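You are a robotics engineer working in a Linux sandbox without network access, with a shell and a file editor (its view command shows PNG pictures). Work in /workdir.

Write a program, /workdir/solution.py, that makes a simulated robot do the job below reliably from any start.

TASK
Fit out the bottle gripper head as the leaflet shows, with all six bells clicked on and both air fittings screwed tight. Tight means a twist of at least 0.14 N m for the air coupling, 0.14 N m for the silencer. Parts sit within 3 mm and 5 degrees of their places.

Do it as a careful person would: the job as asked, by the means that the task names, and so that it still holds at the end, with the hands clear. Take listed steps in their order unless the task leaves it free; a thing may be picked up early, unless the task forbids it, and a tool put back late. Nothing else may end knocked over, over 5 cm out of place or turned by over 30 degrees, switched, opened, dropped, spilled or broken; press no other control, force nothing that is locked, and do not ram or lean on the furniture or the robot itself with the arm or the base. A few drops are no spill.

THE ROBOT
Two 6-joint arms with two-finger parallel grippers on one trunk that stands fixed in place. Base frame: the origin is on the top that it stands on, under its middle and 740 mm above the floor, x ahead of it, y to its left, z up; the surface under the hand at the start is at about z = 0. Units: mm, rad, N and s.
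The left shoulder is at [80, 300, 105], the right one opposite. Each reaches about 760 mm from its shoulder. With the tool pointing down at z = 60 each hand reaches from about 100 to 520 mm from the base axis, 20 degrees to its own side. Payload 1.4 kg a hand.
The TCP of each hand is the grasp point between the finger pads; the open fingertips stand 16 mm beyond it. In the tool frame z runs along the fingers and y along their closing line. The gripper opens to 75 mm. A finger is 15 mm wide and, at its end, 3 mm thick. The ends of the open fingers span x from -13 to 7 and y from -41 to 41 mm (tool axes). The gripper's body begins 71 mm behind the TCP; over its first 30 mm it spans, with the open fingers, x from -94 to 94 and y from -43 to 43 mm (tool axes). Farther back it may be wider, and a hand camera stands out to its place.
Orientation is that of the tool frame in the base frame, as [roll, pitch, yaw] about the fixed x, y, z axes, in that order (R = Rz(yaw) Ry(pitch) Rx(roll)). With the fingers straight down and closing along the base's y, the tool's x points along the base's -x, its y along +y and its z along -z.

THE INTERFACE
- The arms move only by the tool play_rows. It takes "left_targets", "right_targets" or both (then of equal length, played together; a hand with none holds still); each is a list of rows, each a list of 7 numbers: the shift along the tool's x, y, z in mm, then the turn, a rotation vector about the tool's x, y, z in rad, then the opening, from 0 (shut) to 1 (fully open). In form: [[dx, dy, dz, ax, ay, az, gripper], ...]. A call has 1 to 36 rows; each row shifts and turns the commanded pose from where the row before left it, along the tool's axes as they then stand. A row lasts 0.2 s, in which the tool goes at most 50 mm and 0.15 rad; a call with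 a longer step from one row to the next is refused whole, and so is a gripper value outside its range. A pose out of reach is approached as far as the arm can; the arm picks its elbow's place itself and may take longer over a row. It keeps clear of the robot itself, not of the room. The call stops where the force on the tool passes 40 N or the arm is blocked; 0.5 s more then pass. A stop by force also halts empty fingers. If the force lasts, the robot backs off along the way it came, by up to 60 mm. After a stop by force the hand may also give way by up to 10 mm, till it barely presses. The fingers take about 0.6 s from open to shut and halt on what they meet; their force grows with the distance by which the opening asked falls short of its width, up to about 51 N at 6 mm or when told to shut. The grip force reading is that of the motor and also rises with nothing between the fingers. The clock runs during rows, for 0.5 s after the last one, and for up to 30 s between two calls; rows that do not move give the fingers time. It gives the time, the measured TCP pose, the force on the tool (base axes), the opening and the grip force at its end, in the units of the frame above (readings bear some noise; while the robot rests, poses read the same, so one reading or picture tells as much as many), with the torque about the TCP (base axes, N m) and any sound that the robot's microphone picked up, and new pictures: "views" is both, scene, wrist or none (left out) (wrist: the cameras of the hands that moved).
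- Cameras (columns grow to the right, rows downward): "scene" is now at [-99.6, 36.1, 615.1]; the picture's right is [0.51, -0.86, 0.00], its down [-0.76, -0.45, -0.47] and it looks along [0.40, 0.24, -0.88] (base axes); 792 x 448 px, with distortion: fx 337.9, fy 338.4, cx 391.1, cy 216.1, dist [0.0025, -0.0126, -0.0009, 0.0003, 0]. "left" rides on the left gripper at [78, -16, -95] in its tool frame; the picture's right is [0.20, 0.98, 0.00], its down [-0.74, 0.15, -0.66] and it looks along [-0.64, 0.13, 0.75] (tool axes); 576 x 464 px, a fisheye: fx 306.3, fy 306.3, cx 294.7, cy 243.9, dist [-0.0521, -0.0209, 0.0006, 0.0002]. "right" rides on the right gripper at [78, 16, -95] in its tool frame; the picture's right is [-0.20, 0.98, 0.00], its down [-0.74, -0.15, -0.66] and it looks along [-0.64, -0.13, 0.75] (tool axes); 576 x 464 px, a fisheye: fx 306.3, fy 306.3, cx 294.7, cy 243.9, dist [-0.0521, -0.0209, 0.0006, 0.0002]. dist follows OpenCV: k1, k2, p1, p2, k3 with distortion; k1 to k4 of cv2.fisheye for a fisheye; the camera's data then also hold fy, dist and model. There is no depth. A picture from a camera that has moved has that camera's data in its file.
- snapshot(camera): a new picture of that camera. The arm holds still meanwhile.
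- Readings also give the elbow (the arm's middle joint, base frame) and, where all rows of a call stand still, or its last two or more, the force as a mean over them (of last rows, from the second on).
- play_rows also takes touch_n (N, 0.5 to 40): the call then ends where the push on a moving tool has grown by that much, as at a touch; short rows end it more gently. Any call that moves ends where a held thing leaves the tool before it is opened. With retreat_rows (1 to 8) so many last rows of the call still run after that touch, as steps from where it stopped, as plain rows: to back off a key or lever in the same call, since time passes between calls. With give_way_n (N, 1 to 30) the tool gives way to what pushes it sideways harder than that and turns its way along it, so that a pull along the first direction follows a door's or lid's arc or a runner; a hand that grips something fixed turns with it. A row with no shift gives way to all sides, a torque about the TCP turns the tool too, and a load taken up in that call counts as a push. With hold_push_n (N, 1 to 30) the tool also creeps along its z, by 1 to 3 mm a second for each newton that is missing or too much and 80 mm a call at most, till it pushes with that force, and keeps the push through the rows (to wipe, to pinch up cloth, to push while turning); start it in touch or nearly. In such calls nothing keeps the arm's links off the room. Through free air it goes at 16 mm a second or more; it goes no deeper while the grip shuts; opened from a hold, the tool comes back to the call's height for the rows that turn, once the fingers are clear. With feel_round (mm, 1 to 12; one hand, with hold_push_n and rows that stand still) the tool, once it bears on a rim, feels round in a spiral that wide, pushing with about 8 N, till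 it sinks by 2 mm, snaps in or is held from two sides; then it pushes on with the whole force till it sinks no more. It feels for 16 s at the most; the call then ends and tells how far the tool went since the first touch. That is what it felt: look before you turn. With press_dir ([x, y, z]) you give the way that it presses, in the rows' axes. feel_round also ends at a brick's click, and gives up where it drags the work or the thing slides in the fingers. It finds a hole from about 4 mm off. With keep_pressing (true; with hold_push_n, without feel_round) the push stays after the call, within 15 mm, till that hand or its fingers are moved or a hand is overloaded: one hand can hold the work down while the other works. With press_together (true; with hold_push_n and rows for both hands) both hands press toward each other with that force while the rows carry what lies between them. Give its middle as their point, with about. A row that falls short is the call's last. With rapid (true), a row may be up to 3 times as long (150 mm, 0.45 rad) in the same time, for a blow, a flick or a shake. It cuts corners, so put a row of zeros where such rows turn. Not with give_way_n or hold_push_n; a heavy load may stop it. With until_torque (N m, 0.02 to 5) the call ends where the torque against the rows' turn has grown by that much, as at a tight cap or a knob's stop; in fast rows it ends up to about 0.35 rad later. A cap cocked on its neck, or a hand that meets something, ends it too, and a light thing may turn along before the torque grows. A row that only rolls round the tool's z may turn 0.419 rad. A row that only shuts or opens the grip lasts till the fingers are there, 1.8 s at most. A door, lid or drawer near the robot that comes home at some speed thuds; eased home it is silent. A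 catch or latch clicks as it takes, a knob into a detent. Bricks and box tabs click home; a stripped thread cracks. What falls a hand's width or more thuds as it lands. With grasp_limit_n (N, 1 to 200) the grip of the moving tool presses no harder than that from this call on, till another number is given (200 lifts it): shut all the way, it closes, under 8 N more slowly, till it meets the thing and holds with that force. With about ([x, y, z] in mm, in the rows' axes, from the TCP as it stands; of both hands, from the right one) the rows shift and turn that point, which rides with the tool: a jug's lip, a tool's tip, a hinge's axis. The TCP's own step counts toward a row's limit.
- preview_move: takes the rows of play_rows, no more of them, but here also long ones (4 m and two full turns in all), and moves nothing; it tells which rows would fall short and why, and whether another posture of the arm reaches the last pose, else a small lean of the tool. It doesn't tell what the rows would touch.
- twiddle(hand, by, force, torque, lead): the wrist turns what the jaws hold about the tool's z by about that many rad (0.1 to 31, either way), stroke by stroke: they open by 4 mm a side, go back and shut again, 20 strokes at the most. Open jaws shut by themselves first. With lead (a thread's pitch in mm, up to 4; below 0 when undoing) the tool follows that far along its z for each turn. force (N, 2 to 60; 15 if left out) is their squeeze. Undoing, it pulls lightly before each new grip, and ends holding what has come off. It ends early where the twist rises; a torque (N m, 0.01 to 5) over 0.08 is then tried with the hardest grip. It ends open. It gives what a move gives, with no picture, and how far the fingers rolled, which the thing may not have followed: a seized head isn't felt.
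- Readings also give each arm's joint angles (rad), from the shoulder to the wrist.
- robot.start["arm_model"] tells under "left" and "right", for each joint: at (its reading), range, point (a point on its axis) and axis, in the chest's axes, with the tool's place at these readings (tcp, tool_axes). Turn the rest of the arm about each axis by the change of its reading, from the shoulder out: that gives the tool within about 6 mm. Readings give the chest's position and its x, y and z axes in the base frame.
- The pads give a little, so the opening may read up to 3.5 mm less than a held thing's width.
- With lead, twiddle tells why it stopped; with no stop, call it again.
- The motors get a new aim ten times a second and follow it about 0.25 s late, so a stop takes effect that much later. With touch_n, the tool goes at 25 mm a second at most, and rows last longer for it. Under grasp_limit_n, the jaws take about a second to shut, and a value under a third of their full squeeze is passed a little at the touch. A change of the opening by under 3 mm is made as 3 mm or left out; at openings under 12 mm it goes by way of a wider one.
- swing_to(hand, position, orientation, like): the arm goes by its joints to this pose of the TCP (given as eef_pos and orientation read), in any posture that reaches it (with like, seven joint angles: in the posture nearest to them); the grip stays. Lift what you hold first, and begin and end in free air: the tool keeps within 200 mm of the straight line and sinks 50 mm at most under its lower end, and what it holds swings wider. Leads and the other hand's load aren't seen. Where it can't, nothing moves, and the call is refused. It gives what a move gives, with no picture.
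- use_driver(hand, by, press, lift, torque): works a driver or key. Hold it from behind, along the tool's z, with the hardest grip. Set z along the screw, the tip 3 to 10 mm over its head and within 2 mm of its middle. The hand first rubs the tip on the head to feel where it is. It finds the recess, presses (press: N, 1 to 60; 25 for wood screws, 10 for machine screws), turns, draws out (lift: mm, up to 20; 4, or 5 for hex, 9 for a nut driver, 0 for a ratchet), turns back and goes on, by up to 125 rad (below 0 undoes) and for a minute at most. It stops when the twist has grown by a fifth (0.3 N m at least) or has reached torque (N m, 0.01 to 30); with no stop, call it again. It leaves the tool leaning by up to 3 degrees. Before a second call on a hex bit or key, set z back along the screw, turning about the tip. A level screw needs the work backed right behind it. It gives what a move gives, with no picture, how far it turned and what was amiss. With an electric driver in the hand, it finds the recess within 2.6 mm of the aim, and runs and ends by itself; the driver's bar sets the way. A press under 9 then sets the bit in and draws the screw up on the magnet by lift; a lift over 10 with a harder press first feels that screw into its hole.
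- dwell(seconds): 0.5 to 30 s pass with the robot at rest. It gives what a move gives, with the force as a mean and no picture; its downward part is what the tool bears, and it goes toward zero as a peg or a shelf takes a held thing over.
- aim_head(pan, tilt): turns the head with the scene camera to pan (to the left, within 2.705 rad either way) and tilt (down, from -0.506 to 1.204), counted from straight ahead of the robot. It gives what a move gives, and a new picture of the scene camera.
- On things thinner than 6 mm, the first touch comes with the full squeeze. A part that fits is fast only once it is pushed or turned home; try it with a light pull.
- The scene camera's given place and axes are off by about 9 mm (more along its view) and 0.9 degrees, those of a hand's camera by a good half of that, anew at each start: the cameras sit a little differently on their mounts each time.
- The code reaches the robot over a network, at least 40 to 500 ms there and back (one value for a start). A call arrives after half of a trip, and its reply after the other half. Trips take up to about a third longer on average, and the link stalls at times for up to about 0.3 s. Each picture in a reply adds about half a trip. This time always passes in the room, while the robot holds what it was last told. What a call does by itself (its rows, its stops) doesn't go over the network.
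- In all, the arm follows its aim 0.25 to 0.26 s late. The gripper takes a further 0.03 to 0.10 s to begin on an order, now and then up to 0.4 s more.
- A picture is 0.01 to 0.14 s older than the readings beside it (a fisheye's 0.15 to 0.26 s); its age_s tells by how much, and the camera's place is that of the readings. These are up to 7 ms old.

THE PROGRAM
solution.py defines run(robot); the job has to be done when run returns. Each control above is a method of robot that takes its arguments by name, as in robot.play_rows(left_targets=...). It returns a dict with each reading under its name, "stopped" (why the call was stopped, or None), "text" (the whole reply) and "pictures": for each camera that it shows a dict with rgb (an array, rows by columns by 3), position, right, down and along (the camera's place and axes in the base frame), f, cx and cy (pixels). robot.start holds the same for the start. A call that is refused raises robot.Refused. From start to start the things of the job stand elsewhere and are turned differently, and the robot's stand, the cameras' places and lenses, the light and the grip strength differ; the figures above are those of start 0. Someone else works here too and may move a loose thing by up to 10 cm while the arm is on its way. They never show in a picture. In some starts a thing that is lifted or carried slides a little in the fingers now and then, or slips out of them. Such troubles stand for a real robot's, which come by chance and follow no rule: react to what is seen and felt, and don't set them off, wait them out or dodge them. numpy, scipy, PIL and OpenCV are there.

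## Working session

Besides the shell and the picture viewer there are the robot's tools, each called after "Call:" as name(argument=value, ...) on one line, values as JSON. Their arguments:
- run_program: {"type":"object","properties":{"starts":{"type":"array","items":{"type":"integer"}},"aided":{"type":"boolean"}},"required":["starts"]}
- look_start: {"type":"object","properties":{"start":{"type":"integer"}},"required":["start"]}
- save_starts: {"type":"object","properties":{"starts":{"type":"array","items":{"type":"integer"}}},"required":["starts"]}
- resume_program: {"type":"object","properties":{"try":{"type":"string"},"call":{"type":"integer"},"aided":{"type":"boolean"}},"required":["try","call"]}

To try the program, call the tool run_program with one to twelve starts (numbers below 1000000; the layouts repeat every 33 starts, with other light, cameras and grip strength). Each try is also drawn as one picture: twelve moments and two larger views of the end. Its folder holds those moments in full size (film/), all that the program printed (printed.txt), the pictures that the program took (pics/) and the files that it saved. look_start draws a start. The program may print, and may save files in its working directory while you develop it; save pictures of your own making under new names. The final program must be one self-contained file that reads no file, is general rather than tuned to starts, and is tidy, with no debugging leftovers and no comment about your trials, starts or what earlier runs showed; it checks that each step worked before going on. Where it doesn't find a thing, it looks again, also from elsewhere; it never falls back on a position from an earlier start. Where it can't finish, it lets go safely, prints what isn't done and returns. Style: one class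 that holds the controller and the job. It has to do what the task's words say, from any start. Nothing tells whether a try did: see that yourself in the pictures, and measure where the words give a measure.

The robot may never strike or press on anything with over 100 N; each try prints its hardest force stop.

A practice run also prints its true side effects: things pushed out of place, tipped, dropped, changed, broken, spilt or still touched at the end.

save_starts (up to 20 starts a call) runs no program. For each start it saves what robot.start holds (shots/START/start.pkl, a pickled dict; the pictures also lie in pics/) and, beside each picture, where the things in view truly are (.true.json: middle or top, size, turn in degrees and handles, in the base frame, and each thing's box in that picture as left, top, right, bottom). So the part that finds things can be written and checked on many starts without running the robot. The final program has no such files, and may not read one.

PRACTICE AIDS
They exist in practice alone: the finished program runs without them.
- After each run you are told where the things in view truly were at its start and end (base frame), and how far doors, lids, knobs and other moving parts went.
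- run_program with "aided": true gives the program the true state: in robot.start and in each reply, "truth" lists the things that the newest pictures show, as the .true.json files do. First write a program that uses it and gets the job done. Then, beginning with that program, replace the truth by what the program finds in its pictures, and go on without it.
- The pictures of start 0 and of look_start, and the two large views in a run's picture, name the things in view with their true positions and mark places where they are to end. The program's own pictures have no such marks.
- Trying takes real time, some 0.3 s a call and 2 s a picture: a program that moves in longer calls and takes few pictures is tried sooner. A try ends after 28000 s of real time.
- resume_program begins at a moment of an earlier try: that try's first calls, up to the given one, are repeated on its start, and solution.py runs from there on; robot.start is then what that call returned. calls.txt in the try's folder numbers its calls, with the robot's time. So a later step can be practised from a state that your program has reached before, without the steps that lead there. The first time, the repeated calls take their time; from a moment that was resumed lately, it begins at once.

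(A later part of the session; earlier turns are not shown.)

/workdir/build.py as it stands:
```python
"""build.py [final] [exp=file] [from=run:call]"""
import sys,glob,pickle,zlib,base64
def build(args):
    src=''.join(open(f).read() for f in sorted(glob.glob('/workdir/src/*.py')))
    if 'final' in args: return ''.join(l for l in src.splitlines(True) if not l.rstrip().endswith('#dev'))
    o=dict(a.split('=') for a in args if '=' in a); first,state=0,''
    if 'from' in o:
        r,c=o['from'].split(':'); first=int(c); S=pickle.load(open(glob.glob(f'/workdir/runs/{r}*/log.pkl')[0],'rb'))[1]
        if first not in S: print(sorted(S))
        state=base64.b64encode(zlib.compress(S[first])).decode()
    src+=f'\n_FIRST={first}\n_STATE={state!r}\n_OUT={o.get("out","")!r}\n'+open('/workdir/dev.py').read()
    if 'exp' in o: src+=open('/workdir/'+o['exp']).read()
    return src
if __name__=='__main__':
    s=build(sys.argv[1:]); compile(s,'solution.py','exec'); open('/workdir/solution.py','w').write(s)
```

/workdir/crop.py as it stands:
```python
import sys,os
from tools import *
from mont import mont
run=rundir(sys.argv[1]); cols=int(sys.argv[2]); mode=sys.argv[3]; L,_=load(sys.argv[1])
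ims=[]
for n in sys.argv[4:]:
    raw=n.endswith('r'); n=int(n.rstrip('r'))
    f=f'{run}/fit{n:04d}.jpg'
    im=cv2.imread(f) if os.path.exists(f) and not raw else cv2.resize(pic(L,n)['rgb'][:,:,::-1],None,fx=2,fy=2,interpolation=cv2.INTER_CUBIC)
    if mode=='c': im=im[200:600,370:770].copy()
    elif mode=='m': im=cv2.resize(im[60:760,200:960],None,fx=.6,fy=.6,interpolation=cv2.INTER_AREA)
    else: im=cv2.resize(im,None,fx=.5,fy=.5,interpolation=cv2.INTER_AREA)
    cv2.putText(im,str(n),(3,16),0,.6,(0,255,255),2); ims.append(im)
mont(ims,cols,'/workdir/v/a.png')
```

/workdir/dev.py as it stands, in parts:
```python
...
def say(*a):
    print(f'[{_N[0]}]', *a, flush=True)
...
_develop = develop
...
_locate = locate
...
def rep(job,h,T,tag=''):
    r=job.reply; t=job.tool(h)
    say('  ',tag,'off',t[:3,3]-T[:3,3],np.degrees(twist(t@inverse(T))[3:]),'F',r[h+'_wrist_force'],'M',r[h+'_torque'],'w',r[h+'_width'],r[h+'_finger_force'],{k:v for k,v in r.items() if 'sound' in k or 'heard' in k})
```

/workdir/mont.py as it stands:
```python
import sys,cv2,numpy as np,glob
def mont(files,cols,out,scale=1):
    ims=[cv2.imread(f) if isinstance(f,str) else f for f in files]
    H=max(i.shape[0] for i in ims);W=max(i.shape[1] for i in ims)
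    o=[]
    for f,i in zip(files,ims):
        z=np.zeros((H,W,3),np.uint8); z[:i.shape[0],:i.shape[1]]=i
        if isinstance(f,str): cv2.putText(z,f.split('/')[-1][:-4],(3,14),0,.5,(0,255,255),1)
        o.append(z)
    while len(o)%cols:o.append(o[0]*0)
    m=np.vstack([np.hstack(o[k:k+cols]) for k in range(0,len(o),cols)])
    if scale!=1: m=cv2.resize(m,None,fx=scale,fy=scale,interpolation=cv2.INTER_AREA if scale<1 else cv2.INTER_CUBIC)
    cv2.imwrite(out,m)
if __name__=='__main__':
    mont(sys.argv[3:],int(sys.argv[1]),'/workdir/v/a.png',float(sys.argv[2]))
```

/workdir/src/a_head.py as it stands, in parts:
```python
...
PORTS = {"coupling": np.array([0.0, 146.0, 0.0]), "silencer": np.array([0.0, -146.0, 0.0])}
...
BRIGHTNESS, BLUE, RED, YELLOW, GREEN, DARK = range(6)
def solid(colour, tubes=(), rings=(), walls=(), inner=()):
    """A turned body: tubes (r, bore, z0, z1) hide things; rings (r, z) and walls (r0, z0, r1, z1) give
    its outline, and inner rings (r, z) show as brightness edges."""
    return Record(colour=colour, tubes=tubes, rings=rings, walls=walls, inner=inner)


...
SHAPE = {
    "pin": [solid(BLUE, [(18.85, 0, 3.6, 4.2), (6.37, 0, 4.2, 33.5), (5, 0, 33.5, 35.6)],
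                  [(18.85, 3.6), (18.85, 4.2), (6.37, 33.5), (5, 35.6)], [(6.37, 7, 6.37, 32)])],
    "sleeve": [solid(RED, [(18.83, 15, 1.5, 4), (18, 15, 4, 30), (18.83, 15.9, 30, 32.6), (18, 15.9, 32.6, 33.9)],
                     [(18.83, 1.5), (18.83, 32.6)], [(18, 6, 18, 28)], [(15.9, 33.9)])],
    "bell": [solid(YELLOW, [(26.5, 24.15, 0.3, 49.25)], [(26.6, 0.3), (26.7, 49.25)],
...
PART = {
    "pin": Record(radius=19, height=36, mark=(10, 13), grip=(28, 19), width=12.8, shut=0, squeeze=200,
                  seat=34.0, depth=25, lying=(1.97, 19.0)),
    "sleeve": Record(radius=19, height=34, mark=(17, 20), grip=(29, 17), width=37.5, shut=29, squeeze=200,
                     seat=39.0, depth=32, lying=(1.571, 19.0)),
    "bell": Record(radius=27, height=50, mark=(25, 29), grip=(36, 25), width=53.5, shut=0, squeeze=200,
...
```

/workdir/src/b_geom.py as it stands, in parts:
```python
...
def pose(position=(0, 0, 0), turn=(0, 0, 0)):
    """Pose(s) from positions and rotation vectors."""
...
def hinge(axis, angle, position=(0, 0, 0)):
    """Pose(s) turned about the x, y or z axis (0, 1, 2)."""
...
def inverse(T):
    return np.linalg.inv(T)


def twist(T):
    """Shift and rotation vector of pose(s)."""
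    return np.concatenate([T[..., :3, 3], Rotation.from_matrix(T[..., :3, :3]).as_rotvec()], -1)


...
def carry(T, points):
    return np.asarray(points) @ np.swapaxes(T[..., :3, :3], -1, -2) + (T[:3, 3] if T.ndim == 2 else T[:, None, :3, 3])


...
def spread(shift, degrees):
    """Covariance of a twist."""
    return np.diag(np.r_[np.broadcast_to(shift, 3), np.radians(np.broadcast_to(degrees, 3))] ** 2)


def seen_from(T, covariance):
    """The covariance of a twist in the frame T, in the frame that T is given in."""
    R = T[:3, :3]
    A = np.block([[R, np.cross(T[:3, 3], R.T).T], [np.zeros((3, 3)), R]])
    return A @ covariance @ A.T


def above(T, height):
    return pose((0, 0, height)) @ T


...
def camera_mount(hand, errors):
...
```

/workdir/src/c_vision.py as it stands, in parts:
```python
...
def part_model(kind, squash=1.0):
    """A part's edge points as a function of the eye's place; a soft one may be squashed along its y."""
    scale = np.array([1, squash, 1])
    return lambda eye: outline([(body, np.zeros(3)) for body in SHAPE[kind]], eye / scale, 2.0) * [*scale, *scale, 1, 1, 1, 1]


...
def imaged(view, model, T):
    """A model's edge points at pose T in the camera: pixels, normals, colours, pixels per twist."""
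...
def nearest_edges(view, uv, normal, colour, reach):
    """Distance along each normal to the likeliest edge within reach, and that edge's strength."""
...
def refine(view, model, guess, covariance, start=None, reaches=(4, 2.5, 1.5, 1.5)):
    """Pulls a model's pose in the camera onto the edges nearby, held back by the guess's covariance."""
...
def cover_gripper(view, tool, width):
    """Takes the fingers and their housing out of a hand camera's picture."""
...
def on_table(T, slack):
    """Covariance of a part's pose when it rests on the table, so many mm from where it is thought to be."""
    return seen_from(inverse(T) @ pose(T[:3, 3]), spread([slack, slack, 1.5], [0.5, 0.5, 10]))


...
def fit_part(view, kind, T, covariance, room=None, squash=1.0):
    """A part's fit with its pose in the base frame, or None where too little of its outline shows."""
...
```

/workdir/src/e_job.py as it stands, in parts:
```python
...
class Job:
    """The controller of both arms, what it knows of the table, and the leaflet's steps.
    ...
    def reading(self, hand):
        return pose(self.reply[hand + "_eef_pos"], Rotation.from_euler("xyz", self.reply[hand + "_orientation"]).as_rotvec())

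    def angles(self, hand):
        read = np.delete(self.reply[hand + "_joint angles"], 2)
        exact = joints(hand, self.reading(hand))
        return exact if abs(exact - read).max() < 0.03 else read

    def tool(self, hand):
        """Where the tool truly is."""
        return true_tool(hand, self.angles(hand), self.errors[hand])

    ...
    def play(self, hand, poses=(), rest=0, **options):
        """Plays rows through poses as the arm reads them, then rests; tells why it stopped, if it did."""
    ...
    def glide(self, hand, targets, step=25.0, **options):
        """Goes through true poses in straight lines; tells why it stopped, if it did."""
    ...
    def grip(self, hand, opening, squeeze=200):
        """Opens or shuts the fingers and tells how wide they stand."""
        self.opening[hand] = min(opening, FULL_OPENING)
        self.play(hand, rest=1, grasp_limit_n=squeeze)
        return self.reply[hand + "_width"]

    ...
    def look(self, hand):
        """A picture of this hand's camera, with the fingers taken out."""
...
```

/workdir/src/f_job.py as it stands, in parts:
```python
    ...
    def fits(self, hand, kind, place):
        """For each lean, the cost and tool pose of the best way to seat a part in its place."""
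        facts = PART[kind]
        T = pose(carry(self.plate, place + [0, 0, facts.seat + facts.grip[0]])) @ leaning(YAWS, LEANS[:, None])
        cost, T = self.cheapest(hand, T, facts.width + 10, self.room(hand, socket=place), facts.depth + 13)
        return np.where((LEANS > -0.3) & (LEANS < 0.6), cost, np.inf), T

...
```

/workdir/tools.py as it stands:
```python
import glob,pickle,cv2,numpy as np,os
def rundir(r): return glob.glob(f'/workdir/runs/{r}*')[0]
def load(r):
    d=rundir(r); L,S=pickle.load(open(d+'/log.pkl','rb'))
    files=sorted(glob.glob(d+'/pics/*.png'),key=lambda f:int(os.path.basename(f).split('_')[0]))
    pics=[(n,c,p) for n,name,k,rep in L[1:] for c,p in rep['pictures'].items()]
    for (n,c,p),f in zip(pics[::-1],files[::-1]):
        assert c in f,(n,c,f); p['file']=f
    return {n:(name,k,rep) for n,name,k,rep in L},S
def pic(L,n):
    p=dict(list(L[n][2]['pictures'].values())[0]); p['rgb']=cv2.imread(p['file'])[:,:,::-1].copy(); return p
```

View /workdir/v/a.png

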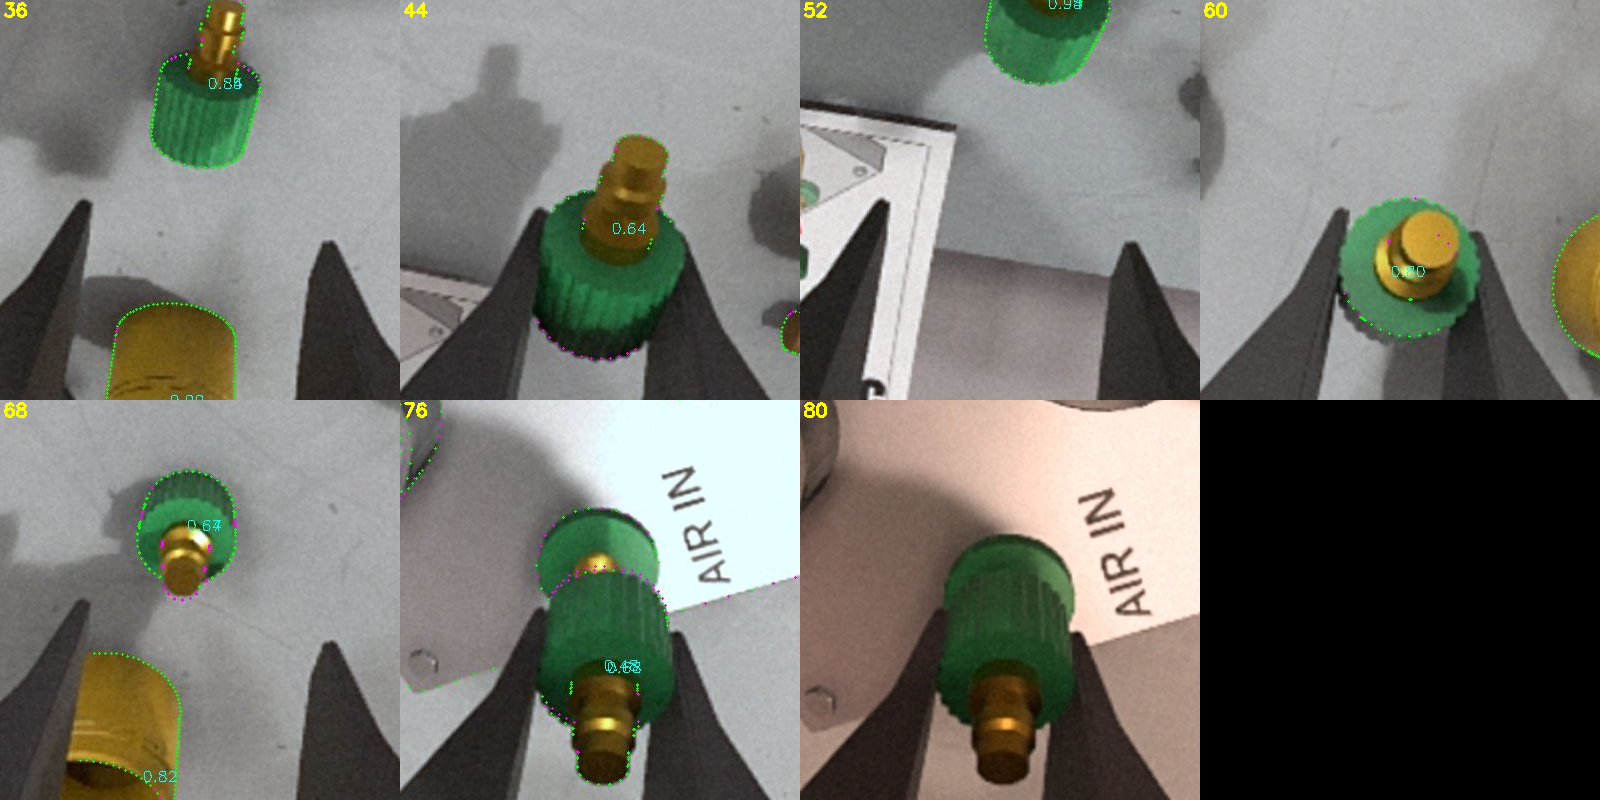

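```bash
cd /workdir && cat > x4.py <<'E'
def experiment(job):
    h='left'; T=job.T; f=PART['coupling']
    axis=carry(job.plate,PORTS['coupling'])
    def turned(A,a): return hinge(2,a,axis)@pose(-axis)@A
    job.play(h,[above(job.reading(h),-4)]); rep(job,h,T,'press')
    A=job.tool(h); A[:2,3]=T[:2,3]; A[:3,:3]=T[:3,:3]
    for n in range(12):
        for k in range(1,5):
            job.glide(h,[above(turned(A,-.4*k),-1.)]); rep(job,h,turned(T,-.4*k),f'{n} {k}')
            if job.reply.get('heard'): break
        if job.reply.get('heard'): say(job.reply['heard'])
        if abs(job.reply[h+'_torque'][2])>.9: break
        z=job.tool(h)[2,3]
        job.grip(h,36)
        A[2,3]=z
        job.glide(h,[turned(A,a) for a in (-1.2,-.8,-.4,0)]); job.glide(h,[A])
        if n in (0,3,7): job.look(h)
        job.grip(h,0); rep(job,h,T,'regrip')
        A[2,3]=job.tool(h)[2,3]
    job.look(h)
E
python3 build.py exp=x4.py from=010:79
```

```text
(no output)
```

Call:
resume_program(try="runs/010_start5", call=79)

```text
start 5: the program ran to its end; ended at 339 s after 101 calls; force stops 2, the hardest at 40 N; side effects: none; picture: runs/011_start5/film.png
truly, at the start (base frame, mm): centring pin middle [217.0, -167.0, 18.0], turned -124.0 degrees; rubber sleeve middle [171.0, 92.0, 17.0], turned -107.0 degrees; centring pin middle [457.0, -11.0, 18.0], turned 122.0 degrees; rubber sleeve middle [330.0, -441.0, 17.0], turned 121.0 degrees; centring pin middle [342.0, -328.0, 18.0], turned -24.0 degrees; rubber sleeve middle [654.0, -252.0, 17.0], turned -176.0 degrees; centring pin middle [354.0, -222.0, 18.0], turned -21.0 degrees; rubber sleeve middle [248.0, -249.0, 17.0], turned 153.0 degrees; centring pin middle [445.0, -307.0, 18.0], turned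 -124.0 degrees; rubber sleeve middle [478.0, -163.0, 17.0], turned -95.0 degrees; centring pin middle [364.0, -128.0, 18.0], turned -150.0 degrees; rubber sleeve middle [468.0, -389.0, 17.0], turned 96.0 degrees; guide bell middle [463.0, 381.0, 25.0], turned -48.0 degrees; guide bell middle [95.0, 112.0, 25.0], turned 81.0 degrees; guide bell middle [274.0, 424.0, 25.0], turned -103.0 degrees; guide bell middle [424.0, 118.0, 25.0], turned 129.0 degrees
truly, at the end (base frame, mm): centring pin middle [217.0, -167.0, 18.0], turned -124.0 degrees; rubber sleeve middle [171.0, 92.0, 17.0], turned -107.0 degrees; centring pin middle [457.0, -11.0, 18.0], turned 122.0 degrees; rubber sleeve middle [330.0, -441.0, 17.0], turned 121.0 degrees; centring pin middle [342.0, -328.0, 18.0], turned -24.0 degrees; rubber sleeve middle [654.0, -252.0, 17.0], turned -176.0 degrees; centring pin middle [354.0, -222.0, 18.0], turned -21.0 degrees; rubber sleeve middle [248.0, -249.0, 17.0], turned 153.0 degrees; centring pin middle [445.0, -307.0, 18.0], turned -124.0 degrees; rubber sleeve middle [478.0, -163.0, 17.0], turned -95.0 degrees; centring pin middle [364.0, -128.0, 18.0], turned -150.0 degrees; rubber sleeve middle [468.0, -389.0, 17.0], turned 96.0 degrees; guide bell middle [463.0, 381.0, 25.0], turned -48.0 degrees; guide bell middle [95.0, 112.0, 25.0], turned 81.0 degrees; guide bell middle [274.0, 424.0, 25.0], turned -103.0 degrees; guide bell middle [424.0, 118.0, 25.0], turned 129.0 degrees
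  0.11  0.62] F [1.7, -0.1, 0.0] M [0.02, 0.01, 0.05] w 0.0 41.9 {}
[148]    8 1 off [-0.07 -0.33  5.99] [-0.17 -0.01  0.19] F [-2.1, -0.2, 2.3] M [0.02, -0.03, 0.05] w 0.0 41.6 {}
[149]    8 2 off [-0.18  0.73  5.7 ] [ 0.11  0.42 -0.2 ] F [-0.5, 0.6, 4.1] M [0.02, -0.02, 0.03] w 0.0 41.6 {}
[150]    8 3 off [0.05 0.81 5.67] [ 0.43 -0.41  0.02] F [-1.9, 0.4, 4.2] M [0.04, -0.02, 0.03] w 0.0 42.0 {}
[151]    8 4 off [1.01 1.1  5.6 ] [ 0.72 -0.49  0.13] F [2.2, 0.1, 7.9] M [0.01, -0.05, 0.0] w 0.0 41.4 {}
[155]    regrip off [-0.52  0.51  6.03] [-0.27  0.02  0.28] F [-0.9, -0.8, -0.4] M [0.01, 0.03, 0.05] w 0.0 41.3 {}
[156]    9 1 off [-0.66 -0.03  6.  ] [0.11 0.26 0.45] F [-1.3, 1.7, 1.0] M [0.03, -0.02, 0.0] w 0.0 42.1 {}
[157]    9 2 off [-0.38  0.63  5.83] [ 0.16 -0.34  0.09] F [1.2, 2.1, 4.9] M [0.01, -0.04, 0.0] w 0.0 41.1 {}
[158]    9 3 off [0.44 0.92 5.54] [ 0.22  0.04 -0.08] F [-0.3, 0.8, 4.7] M [-0.02, -0.05, 0.03] w 0.0 41.7 {}
[159]    9 4 off [1.01 0.9  5.58] [ 0.48 -0.24 -0.25] F [2.1, 0.8, 7.2] M [0.0, 0.0, 0.05] w 0.0 41.4 {}
[163]    regrip off [-0.51 -0.7   4.63] [-0.17  0.19  0.72] F [-0.4, 0.8, 0.5] M [-0.1, -0.07, 0.02] w 11.1 54.5 {}
[164]    10 1 off [-0.12 -0.55  4.38] [0.02 0.32 3.6 ] F [-3.0, 0.5, 0.2] M [-0.2, -0.09, 0.57] w 11.2 53.9 {}
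[165]    10 2 off [-0.67 -0.56  4.3 ] [0.06 0.1  0.09] F [-1.7, -0.1, 0.8] M [0.07, 0.0, 0.64] w 10.9 53.9 {}
[166] stopped: stopped in row 3 (left hand): the force on the tool passed its limit at 40 N (the readings are from after the stop); the commanded pose is now the measured one
[166]    10 3 off [-1.03  0.52  6.31] [-0.22 -0.35 13.75] F [2.1, -1.0, 1.3] M [0.02, -0.04, -0.05] w 0.0 41.5 {}
[167]    10 4 off [1.28 0.52 5.74] [ 0.22 -0.1   0.62] F [3.0, -0.7, 6.8] M [-0.03, -0.04, 0.01] w 0.0 42.1 {}
[171]    regrip off [0.39 0.19 6.26] [ 0.03 -0.03  0.1 ] F [-1.0, -0.3, 0.0] M [0.0, 0.01, -0.05] w 0.0 41.9 {}
[172]    11 1 off [-0.78 -0.83  5.97] [-0.39 -0.31  0.51] F [-0.7, 0.1, 1.4] M [0.01, 0.03, -0.01] w 0.0 41.3 {}
[173]    11 2 off [-0.79 -0.06  6.17] [-0.1   0.54  0.04] F [-2.1, 0.4, 0.7] M [0.06, 0.02, 0.02] w 0.0 42.0 {}
[174]    11 3 off [-0.35  0.52  5.84] [ 0.36  0.13 -0.2 ] F [-0.2, 1.0, 4.1] M [-0.01, -0.04, 0.03] w 0.0 41.7 {}
[175]    11 4 off [0.9  1.11 5.58] [ 0.53 -0.36  0.14] F [1.7, -0.3, 8.3] M [0.02, 0.02, 0.02] w 0.0 42.0 {}
[179]    regrip off [-0.54 -0.71  7.12] [-0.28 -0.    0.74] F [-0.9, -0.1, 0.7] M [-0.03, -0.02, 0.0] w 0.0 42.0 {}
[180] cpu 1 wall 127 sim 339
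```

```bash
cd /workdir && cut -c1-150 runs/011_start5/printed.txt | head -50
```

```text
[80]    press off [1.42 8.61 5.24] [ 0.12 -0.1  -8.2 ] F [2.1, 1.5, 8.0] M [0.03, 0.0, 0.03] w 0.0 41.2 {}
[81]    0 1 off [1.43 5.55 5.2 ] [ 1.73 -0.47 -0.33] F [1.7, 4.6, 11.8] M [0.04, 0.01, 0.01] w 0.0 41.2 {}
[82]    0 2 off [2.06 4.01 5.03] [ 0.64 -0.63 -0.21] F [3.0, 4.9, 15.0] M [0.08, -0.06, 0.05] w 0.0 41.3 {}
[83]    0 3 off [1.79 2.38 4.87] [ 1.18 -0.77 -0.42] F [6.3, 4.6, 16.9] M [0.09, -0.11, 0.04] w 0.0 41.5 {}
[84]    0 4 off [1.81 1.6  4.71] [ 0.48 -0.45 -0.09] F [5.2, 4.2, 14.3] M [0.06, -0.13, 0.04] w 0.0 41.2 {}
[89]    regrip off [-0.61 -0.5   4.44] [-0.12  0.16  0.78] F [1.3, -0.3, 0.6] M [0.09, 0.09, -0.04] w 11.1 53.7 {}
[90]    1 1 off [-1.51 -1.64  4.25] [0.13 0.83 3.51] F [-1.6, 1.0, 0.1] M [0.11, 0.08, 0.58] w 11.1 54.5 {}
[91]    1 2 off [-1.07 -1.06  4.19] [ 0.02 -0.03  0.1 ] F [-1.8, -0.3, 2.4] M [0.02, -0.03, 0.63] w 11.1 54.4 {}
[92]    1 3 off [-0.54 -0.46  4.42] [-0.51 -0.3  -1.53] F [0.1, -0.3, 3.9] M [0.04, 0.02, 0.32] w 11.1 54.0 {}
[93] stopped: stopped in row 3 (left hand): the force on the tool passed its limit at 40 N (the readings are from after the stop); the commanded pose 
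[93]    1 4 off [-1.44 -0.02  6.13] [-0.5  -0.38  9.34] F [0.2, -0.1, -0.3] M [-0.02, 0.03, 0.0] w 0.0 41.2 {}
[97]    regrip off [ 0.67 -0.52  6.74] [-0.13 -0.08  0.22] F [-1.1, 0.2, -0.7] M [0.01, -0.01, 0.02] w 0.0 42.0 {}
[98]    2 1 off [0.2  0.56 7.28] [-0.43 -0.05  0.67] F [-2.1, 0.6, -0.7] M [-0.02, -0.01, -0.02] w 0.0 41.6 {}
[99]    2 2 off [-0.18  0.83  5.92] [0.28 0.15 0.08] F [-0.8, 1.1, 2.1] M [0.0, 0.02, -0.01] w 0.0 41.5 {}
[100]    2 3 off [0.04 0.72 5.75] [ 0.24 -0.2  -0.08] F [-0.4, 1.2, 4.8] M [0.0, -0.06, 0.05] w 0.0 40.9 {}
[101]    2 4 off [0.4  1.12 5.85] [ 0.24 -0.09  0.05] F [1.9, -0.4, 7.1] M [0.03, -0.07, 0.02] w 0.0 41.9 {}
[105]    regrip off [ 1.55 -0.63  6.33] [-0.42  0.22  0.73] F [-0.5, 0.2, 0.0] M [0.02, 0.01, 0.01] w 0.0 41.9 {}
[106]    3 1 off [-1.55 -0.02  5.81] [ 0.02 -0.37  0.09] F [-1.0, 1.2, 1.8] M [-0.01, -0.09, -0.01] w 0.0 42.3 {}
[107]    3 2 off [-1.46 -0.07  6.01] [ 0.47  0.37 -0.22] F [-1.8, 1.2, 2.4] M [-0.05, -0.01, 0.05] w 0.0 41.6 {}
[108]    3 3 off [-0.58  1.14  5.9 ] [-0.21  0.23  0.18] F [-0.3, 0.6, 3.6] M [0.03, -0.03, 0.04] w 0.0 41.7 {}
[109]    3 4 off [0.39 1.02 5.85] [ 0.26 -0.04  0.16] F [1.3, 0.4, 4.5] M [0.03, -0.01, 0.04] w 0.0 41.6 {}
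[114]    regrip off [-0.13 -0.3   6.92] [-0.39 -0.18  0.01] F [-0.3, -0.4, 1.3] M [0.03, 0.04, 0.01] w 0.0 40.9 {}
[115]    4 1 off [-0.98  0.58  5.79] [-0.14  0.01  0.88] F [-1.2, 0.3, 0.4] M [0.0, 0.0, 0.01] w 0.0 41.3 {}
[116]    4 2 off [-0.78  0.64  5.89] [-0.01  0.45 -0.19] F [-1.3, 1.5, 0.2] M [-0.02, 0.02, -0.04] w 0.0 41.8 {}
[117]    4 3 off [-0.66 -0.29  5.95] [ 0.48 -0.43  0.19] F [-1.1, 1.7, 1.5] M [-0.01, -0.03, 0.01] w 0.0 41.5 {}
[118]    4 4 off [0.88 0.02 5.82] [-0.13  0.09 -0.05] F [-1.5, 1.0, 2.1] M [-0.03, 0.01, -0.01] w 0.0 41.6 {}
[122]    regrip off [-0.42 -0.3   6.23] [-0.17 -0.04  0.11] F [-1.2, 0.0, -0.6] M [0.02, 0.02, 0.01] w 0.0 41.5 {}
[123]    5 1 off [-0.89 -0.22  5.67] [-0.43 -0.06  0.67] F [-1.8, 1.4, 2.3] M [0.02, 0.02, 0.03] w 0.0 41.6 {}
[124]    5 2 off [-0.47  0.53  5.72] [ 0.29  0.1  -0.04] F [-2.5, 0.6, 1.9] M [0.02, -0.01, 0.02] w 0.0 41.6 {}
[125]    5 3 off [-0.06  0.72  5.64] [ 0.3   0.14 -0.08] F [-0.4, 1.8, 7.0] M [-0.01, -0.03, 0.03] w 0.0 41.6 {}
[126]    5 4 off [0.69 1.12 5.67] [ 0.21 -0.34  0.04] F [2.4, -0.9, 9.0] M [-0.03, -0.04, 0.02] w 0.0 41.2 {}
[130]    regrip off [1.35 0.78 7.23] [-0.47 -0.08  0.63] F [0.3, -1.0, -0.3] M [0.0, -0.01, 0.01] w 0.0 41.9 {}
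[131]    6 1 off [-0.18 -0.54  6.39] [-0.2  -0.17  0.38] F [-1.6, 0.4, -0.8] M [-0.01, -0.03, 0.04] w 0.0 41.1 {}
[132]    6 2 off [-0.68 -0.88  6.4 ] [ 0.09 -0.01 -0.19] F [1.3, 0.2, 5.8] M [0.02, 0.02, 0.01] w 0.0 41.5 {}
[133]    6 3 off [0.22 0.12 6.01] [-0.08 -0.02  0.11] F [1.4, -0.6, 4.6] M [0.01, -0.01, -0.02] w 0.0 41.9 {}
[134]    6 4 off [0.5  0.41 5.95] [ 0.43 -0.01 -0.13] F [-0.9, 1.1, 0.5] M [0.0, -0.03, 0.01] w 0.0 42.0 {}
[138]    regrip off [-1.03 -0.59  6.62] [-0.22  0.11  0.33] F [1.9, -0.4, -0.4] M [0.03, 0.02, 0.0] w 0.0 41.6 {}
[139]    7 1 off [0.71 0.56 6.09] [-0.33  0.02  0.49] F [0.4, 1.0, 0.9] M [-0.01, 0.01, -0.01] w 0.0 41.6 {}
[140]    7 2 off [0.01 0.13 5.7 ] [-0.25 -0.31 -0.05] F [-0.8, 1.1, 2.2] M [0.01, -0.02, 0.01] w 0.0 41.9 {}
[141]    7 3 off [-0.04 -0.    5.88] [ 0.67 -0.4  -0.22] F [-0.2, 2.0, 4.4] M [0.0, -0.05, 0.04] w 0.0 41.4 {}
[142]    7 4 off [0.79 0.62 5.85] [ 0.17 -0.19  0.27] F [3.0, 0.5, 7.1] M [-0.03, -0.04, 0.04] w 0.0 41.5 {}
[147]    regrip off [-0.43  0.    6.22] [-0.35  0.11  0.62] F [1.7, -0.1, 0.0] M [0.02, 0.01, 0.05] w 0.0 41.9 {}
[148]    8 1 off [-0.07 -0.33  5.99] [-0.17 -0.01  0.19] F [-2.1, -0.2, 2.3] M [0.02, -0.03, 0.05] w 0.0 41.6 {}
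[149]    8 2 off [-0.18  0.73  5.7 ] [ 0.11  0.42 -0.2 ] F [-0.5, 0.6, 4.1] M [0.02, -0.02, 0.03] w 0.0 41.6 {}
[150]    8 3 off [0.05 0.81 5.67] [ 0.43 -0.41  0.02] F [-1.9, 0.4, 4.2] M [0.04, -0.02, 0.03] w 0.0 42.0 {}
[151]    8 4 off [1.01 1.1  5.6 ] [ 0.72 -0.49  0.13] F [2.2, 0.1, 7.9] M [0.01, -0.05, 0.0] w 0.0 41.4 {}
[155]    regrip off [-0.52  0.51  6.03] [-0.27  0.02  0.28] F [-0.9, -0.8, -0.4] M [0.01, 0.03, 0.05] w 0.0 41.3 {}
[156]    9 1 off [-0.66 -0.03  6.  ] [0.11 0.26 0.45] F [-1.3, 1.7, 1.0] M [0.03, -0.02, 0.0] w 0.0 42.1 {}
[157]    9 2 off [-0.38  0.63  5.83] [ 0.16 -0.34  0.09] F [1.2, 2.1, 4.9] M [0.01, -0.04, 0.0] w 0.0 41.1 {}
[158]    9 3 off [0.44 0.92 5.54] [ 0.22  0.04 -0.08] F [-0.3, 0.8, 4.7] M [-0.02, -0.05, 0.03] w 0.0 41.7 {}
```

```bash
cd /workdir && python3 - <<'E'
from tools import *
L,S=load('011'); print(L[79][2]['text'][:420]); print(L[80][1]); print(L[80][2]['text'][:420])
L,S=load('010'); print(L[79][2]['text'][:320])
E
tail -3 runs/010_start5/calls.txt; sed -n '76,82p' runs/011_start5/calls.txt; python3 crop.py 011 2 m 88
```

```text
time: 175.2
left_eef_pos: [306.9, 204.9, 69.1]
left_orientation: [-3.14, -0.077, -2.251]
left_wrist_force: [-0.2, 0.2, 1.1]
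left_torque: [0.01, 0.02, 0.02]
left_width: 0.0
left_finger_force: 42.2
left_joint angles: [0.178, 0.096, 0.0, 1.965, 1.117, 1.503, 1.066]
left_elbow: [105.1, 292.1, 368.0]
right_eef_pos: [-77.1, -581.8, 292.9]
right_orientation: [3.133, 0.552, 1.126]
right_wrist_force: [-0.4, -0.3, 0.1]
right_t
{'left_targets': [[-0.3076957348800988, 0.0063517353169118, 3.988142799624285, 2.4070993035599065e-18, 0.0, -1.1621084167591166e-16, 0.0]]}
time: 176.0
left_eef_pos: [307.5, 204.8, 67.2]
left_orientation: [-3.14, -0.08, -2.25]
left_wrist_force: [2.1, 1.5, 8.0]
left_torque: [0.03, 0.0, 0.03]
left_width: 0.0
left_finger_force: 41.2
left_joint angles: [0.176, 0.101, 0.0, 1.969, 1.11, 1.499, 1.066]
left_elbow: [106.0, 292.0, 368.0]
right_eef_pos: [-77.1, -581.8, 292.9]
right_orientation: [3.133, 0.552, 1.126]
right_wrist_force: [0.0, -0.5, 0.7]
right_torque:
time: 175.0
left_eef_pos: [306.0, 195.6, 72.9]
left_orientation: [3.138, -0.089, -2.11]
left_wrist_force: [-0.9, 0.4, -0.3]
left_torque: [-0.02, 0.01, -0.04]
left_width: 25.9
left_finger_force: 53.7
left_joint angles: [0.194, 0.073, 0.0, 1.977, 1.124, 1.487, 1.223]
left_elbow: [98.0, 291.9, 368.0]
right_eef_pos: [-77.0
78 173.5 s play_rows
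79 175.0 s play_rows
80 175.9 s play_rows
76 171.2 s play_rows
77 172.5 s play_rows
78 173.4 s play_rows
79 175.2 s play_rows
80 176.0 s play_rows
81 177.1 s play_rows
82 178.6 s play_rows
```

View /workdir/runs/011_start5/film.png

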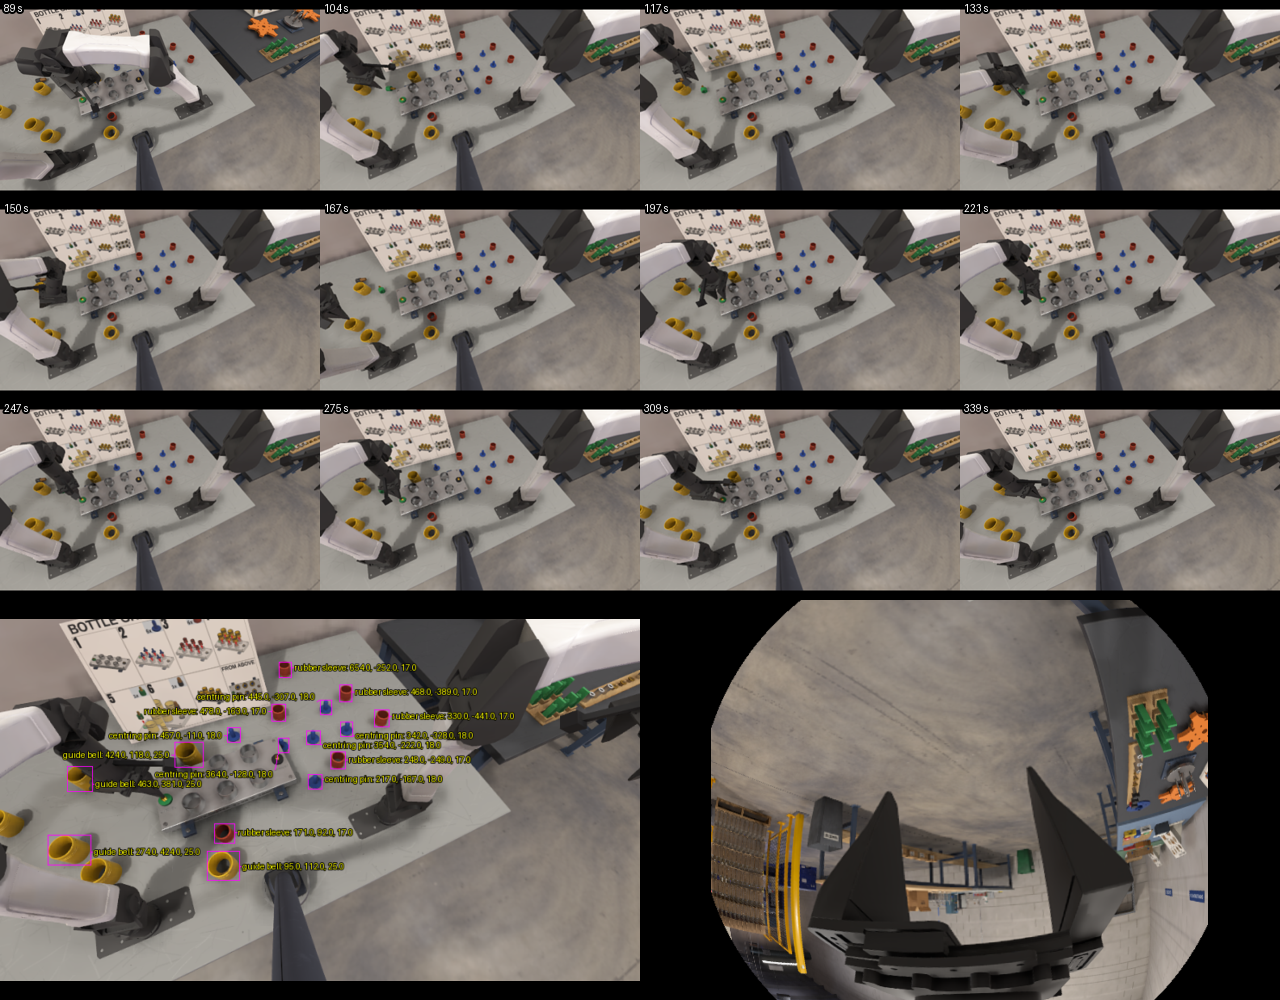

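```bash
cd /workdir && cat > off.py <<'E'
"""offline: exec the dev build, rebuild views from a run"""
import build,pickle,sys
exec(build.build(['out=/tmp/']))
from tools import *
from mont import mont
def job_at(L,S,n):
    class R: start=L[n][2]; Refused=ValueError
    job=Job(R); job.__dict__.update(pickle.loads(S[max(k for k in S if k<=n)])); return job
def view_at(L,S,n):
    job=job_at(L,S,n); h=list(L[n][2]['pictures'])[0]; v=_develop(pic(L,n)); v.n=n; v.hand=h; v.angles=job.angles(h)
    v.pose=job.tool(h)@camera_mount(h,job.errors[h]); cover_gripper(v,job.tool(h),job.reply[h+'_width']); return job,v
def draw(v,fits,k=2,half=None):
    im=cv2.resize(np.clip(v.rgb,0,255).astype(np.uint8)[:,:,::-1],None,fx=k,fy=k,interpolation=cv2.INTER_CUBIC)
    for f in fits:
        if f is None: continue
        for u,h in zip(f.uv,f.hits): cv2.circle(im,tuple(np.rint((u+.5)*k-.5).astype(int).tolist()),1,(0,255,0) if h else (255,0,255),-1)
    if half:
        c=(fits[0].uv.min(0)+fits[0].uv.max(0))/2*k; im=cv2.getRectSubPix(im,(2*half,2*half),tuple(c.tolist()))
    return im
E
cat > q4.py <<'E'
exec(open('off.py').read())
L,S=load('010')
def shape(p):
    R,H,r1,z1,r2,z2,r3,z3,r4,z4=p
    return [solid(GREEN,[(R,0,.3,H)],[(R,.3),(R,H)],[(R,2,R,H-2)]),
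      solid(YELLOW,[(r1,0,H,z1),(r2,0,z1,z2),(r3,0,z2,z3),(r4,0,z3,z4)],[(r1,H),(r1,z1),(r3,z2),(r3,z3),(r4,z4)],[(r1,H+1,r1,z1-1),(r2,z1+1,r2,z2-1),(r3,z2+.5,r3,z3-.5),(r4,z3+1,r4,z4-1)])]
D=[]
for n in (36,52,68):
    job,v=view_at(L,S,n); t=[t for t in job.things if t.kind=='coupling'][0]
    T=t.pose.copy(); T[2,3]=.5 if n==68 else 14; 
    f=fit_part(v,'coupling',T,on_table(T,6)); T=f.pose.copy(); T[2,3]=.5 if n==68 else 14; T[:2,3]-=(f.pose[2,3]-T[2,3])*(v.pose[:2,3]-T[:2,3])/(v.pose[2,3]-T[2,3])
    D.append((v,T,seen_from(inverse(T)@pose(T[:3,3]),spread([2,2,.3],[.3,.3,4]))))
for n,m in ((44,36),(60,52),(76,68),(80,68)):
    job,v=view_at(L,S,n); j0=job_at(L,S,m+3); H=inverse(j0.tool('left'))@D[(36,52,68).index(m)][1]; H[1,3]=0
    T=job.tool('left')@H; D.append((v,T,seen_from(inverse(H)@pose((0,0,8)),spread([2,.5,2],[.5,3,.5]))))
def score(p,show=False):
    SHAPE['coupling']=shape(p); tot=0; ims=[]
    for v,T,C in D:
        f=_locate(v,part_model('coupling'),inverse(v.pose)@T,C) if show else refine(v,part_model('coupling'),inverse(v.pose)@T,C,start=ST[id(v)],reaches=(2.5,1.5))
        if show: ST[id(v)]=f.pose
        uv,nn,c,_=imaged(v,part_model('coupling'),f.pose); g,s=nearest_edges(v,uv,nn,c,2)
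        tot+=(np.exp(-(g/.7)**2)*(s>4)).mean()-.004*f.surprise**2
        if show: print(round(f.score,2),round(f.surprise,1),twist(inverse(T)@v.pose@f.pose)*[1,1,1,57,57,57]); ims.append(draw(v,[f],3,190))
    if show: mont(ims,4,'v/a.png')
    return tot
ST={}; p=np.array([13.4,22,6.5,28,4.3,35,5.5,39,4.3,44.5])
for step in (.5,.3,.15):
    score(p,True); b=score(p)
    for it in range(2):
      for i in range(len(p)):
        for s in (step,-step):
            while True:
                q=p.copy(); q[i]+=s*(2 if i%2 else 1); c=score(q)
                if c>b: p,b=q,c
                else: break
    print(p,b)
score(p,True)
E
rm v/a.png; python3 q4.py | tail -17
```

```text
0.59 0.4 [-0.39 -0.17  0.58  0.04 -0.22  0.  ]
[13.4 22.   6.8 28.6  4.8 35.   5.5 38.   4.3 43.5] 4.214031157309676
0.91 0.2 [ 0.06 -0.07 -0.23  0.03 -0.    0.  ]
0.86 0.2 [-0.02 -0.   -0.12 -0.05 -0.06 -0.  ]
0.75 0.2 [-0.17 -0.09 -0.02 -0.   -0.04 -0.01]
0.73 0.5 [-0.14  0.04 -0.94 -0.02 -0.24 -0.  ]
0.71 1.4 [ 0.43 -0.01 -1.25 -0.04 -3.71 -0.  ]
0.75 0.4 [ 0.61  0.16  0.04  0.13 -0.76  0.  ]
0.62 0.2 [-0.04 -0.04  0.3   0.02 -0.27  0.  ]
[13.4 22.   6.8 28.9  5.4 35.   5.5 38.   4.3 43.5] 4.261313093757688
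0.94 0.2 [ 0.05 -0.06 -0.2   0.04  0.    0.  ]
0.84 0.2 [-0.01 -0.   -0.12 -0.01 -0.05 -0.  ]
0.75 0.2 [-0.18 -0.1  -0.02 -0.01 -0.04 -0.01]
0.72 0.5 [-0.07  0.08 -0.86 -0.01 -0.49 -0.  ]
0.67 1.5 [ 0.47  0.01 -1.23 -0.08 -3.86 -0.  ]
0.76 0.4 [ 0.68  0.2  -0.04  0.14 -0.75  0.  ]
0.59 0.2 [-0.08 -0.04  0.29  0.01 -0.2   0.  ]
```

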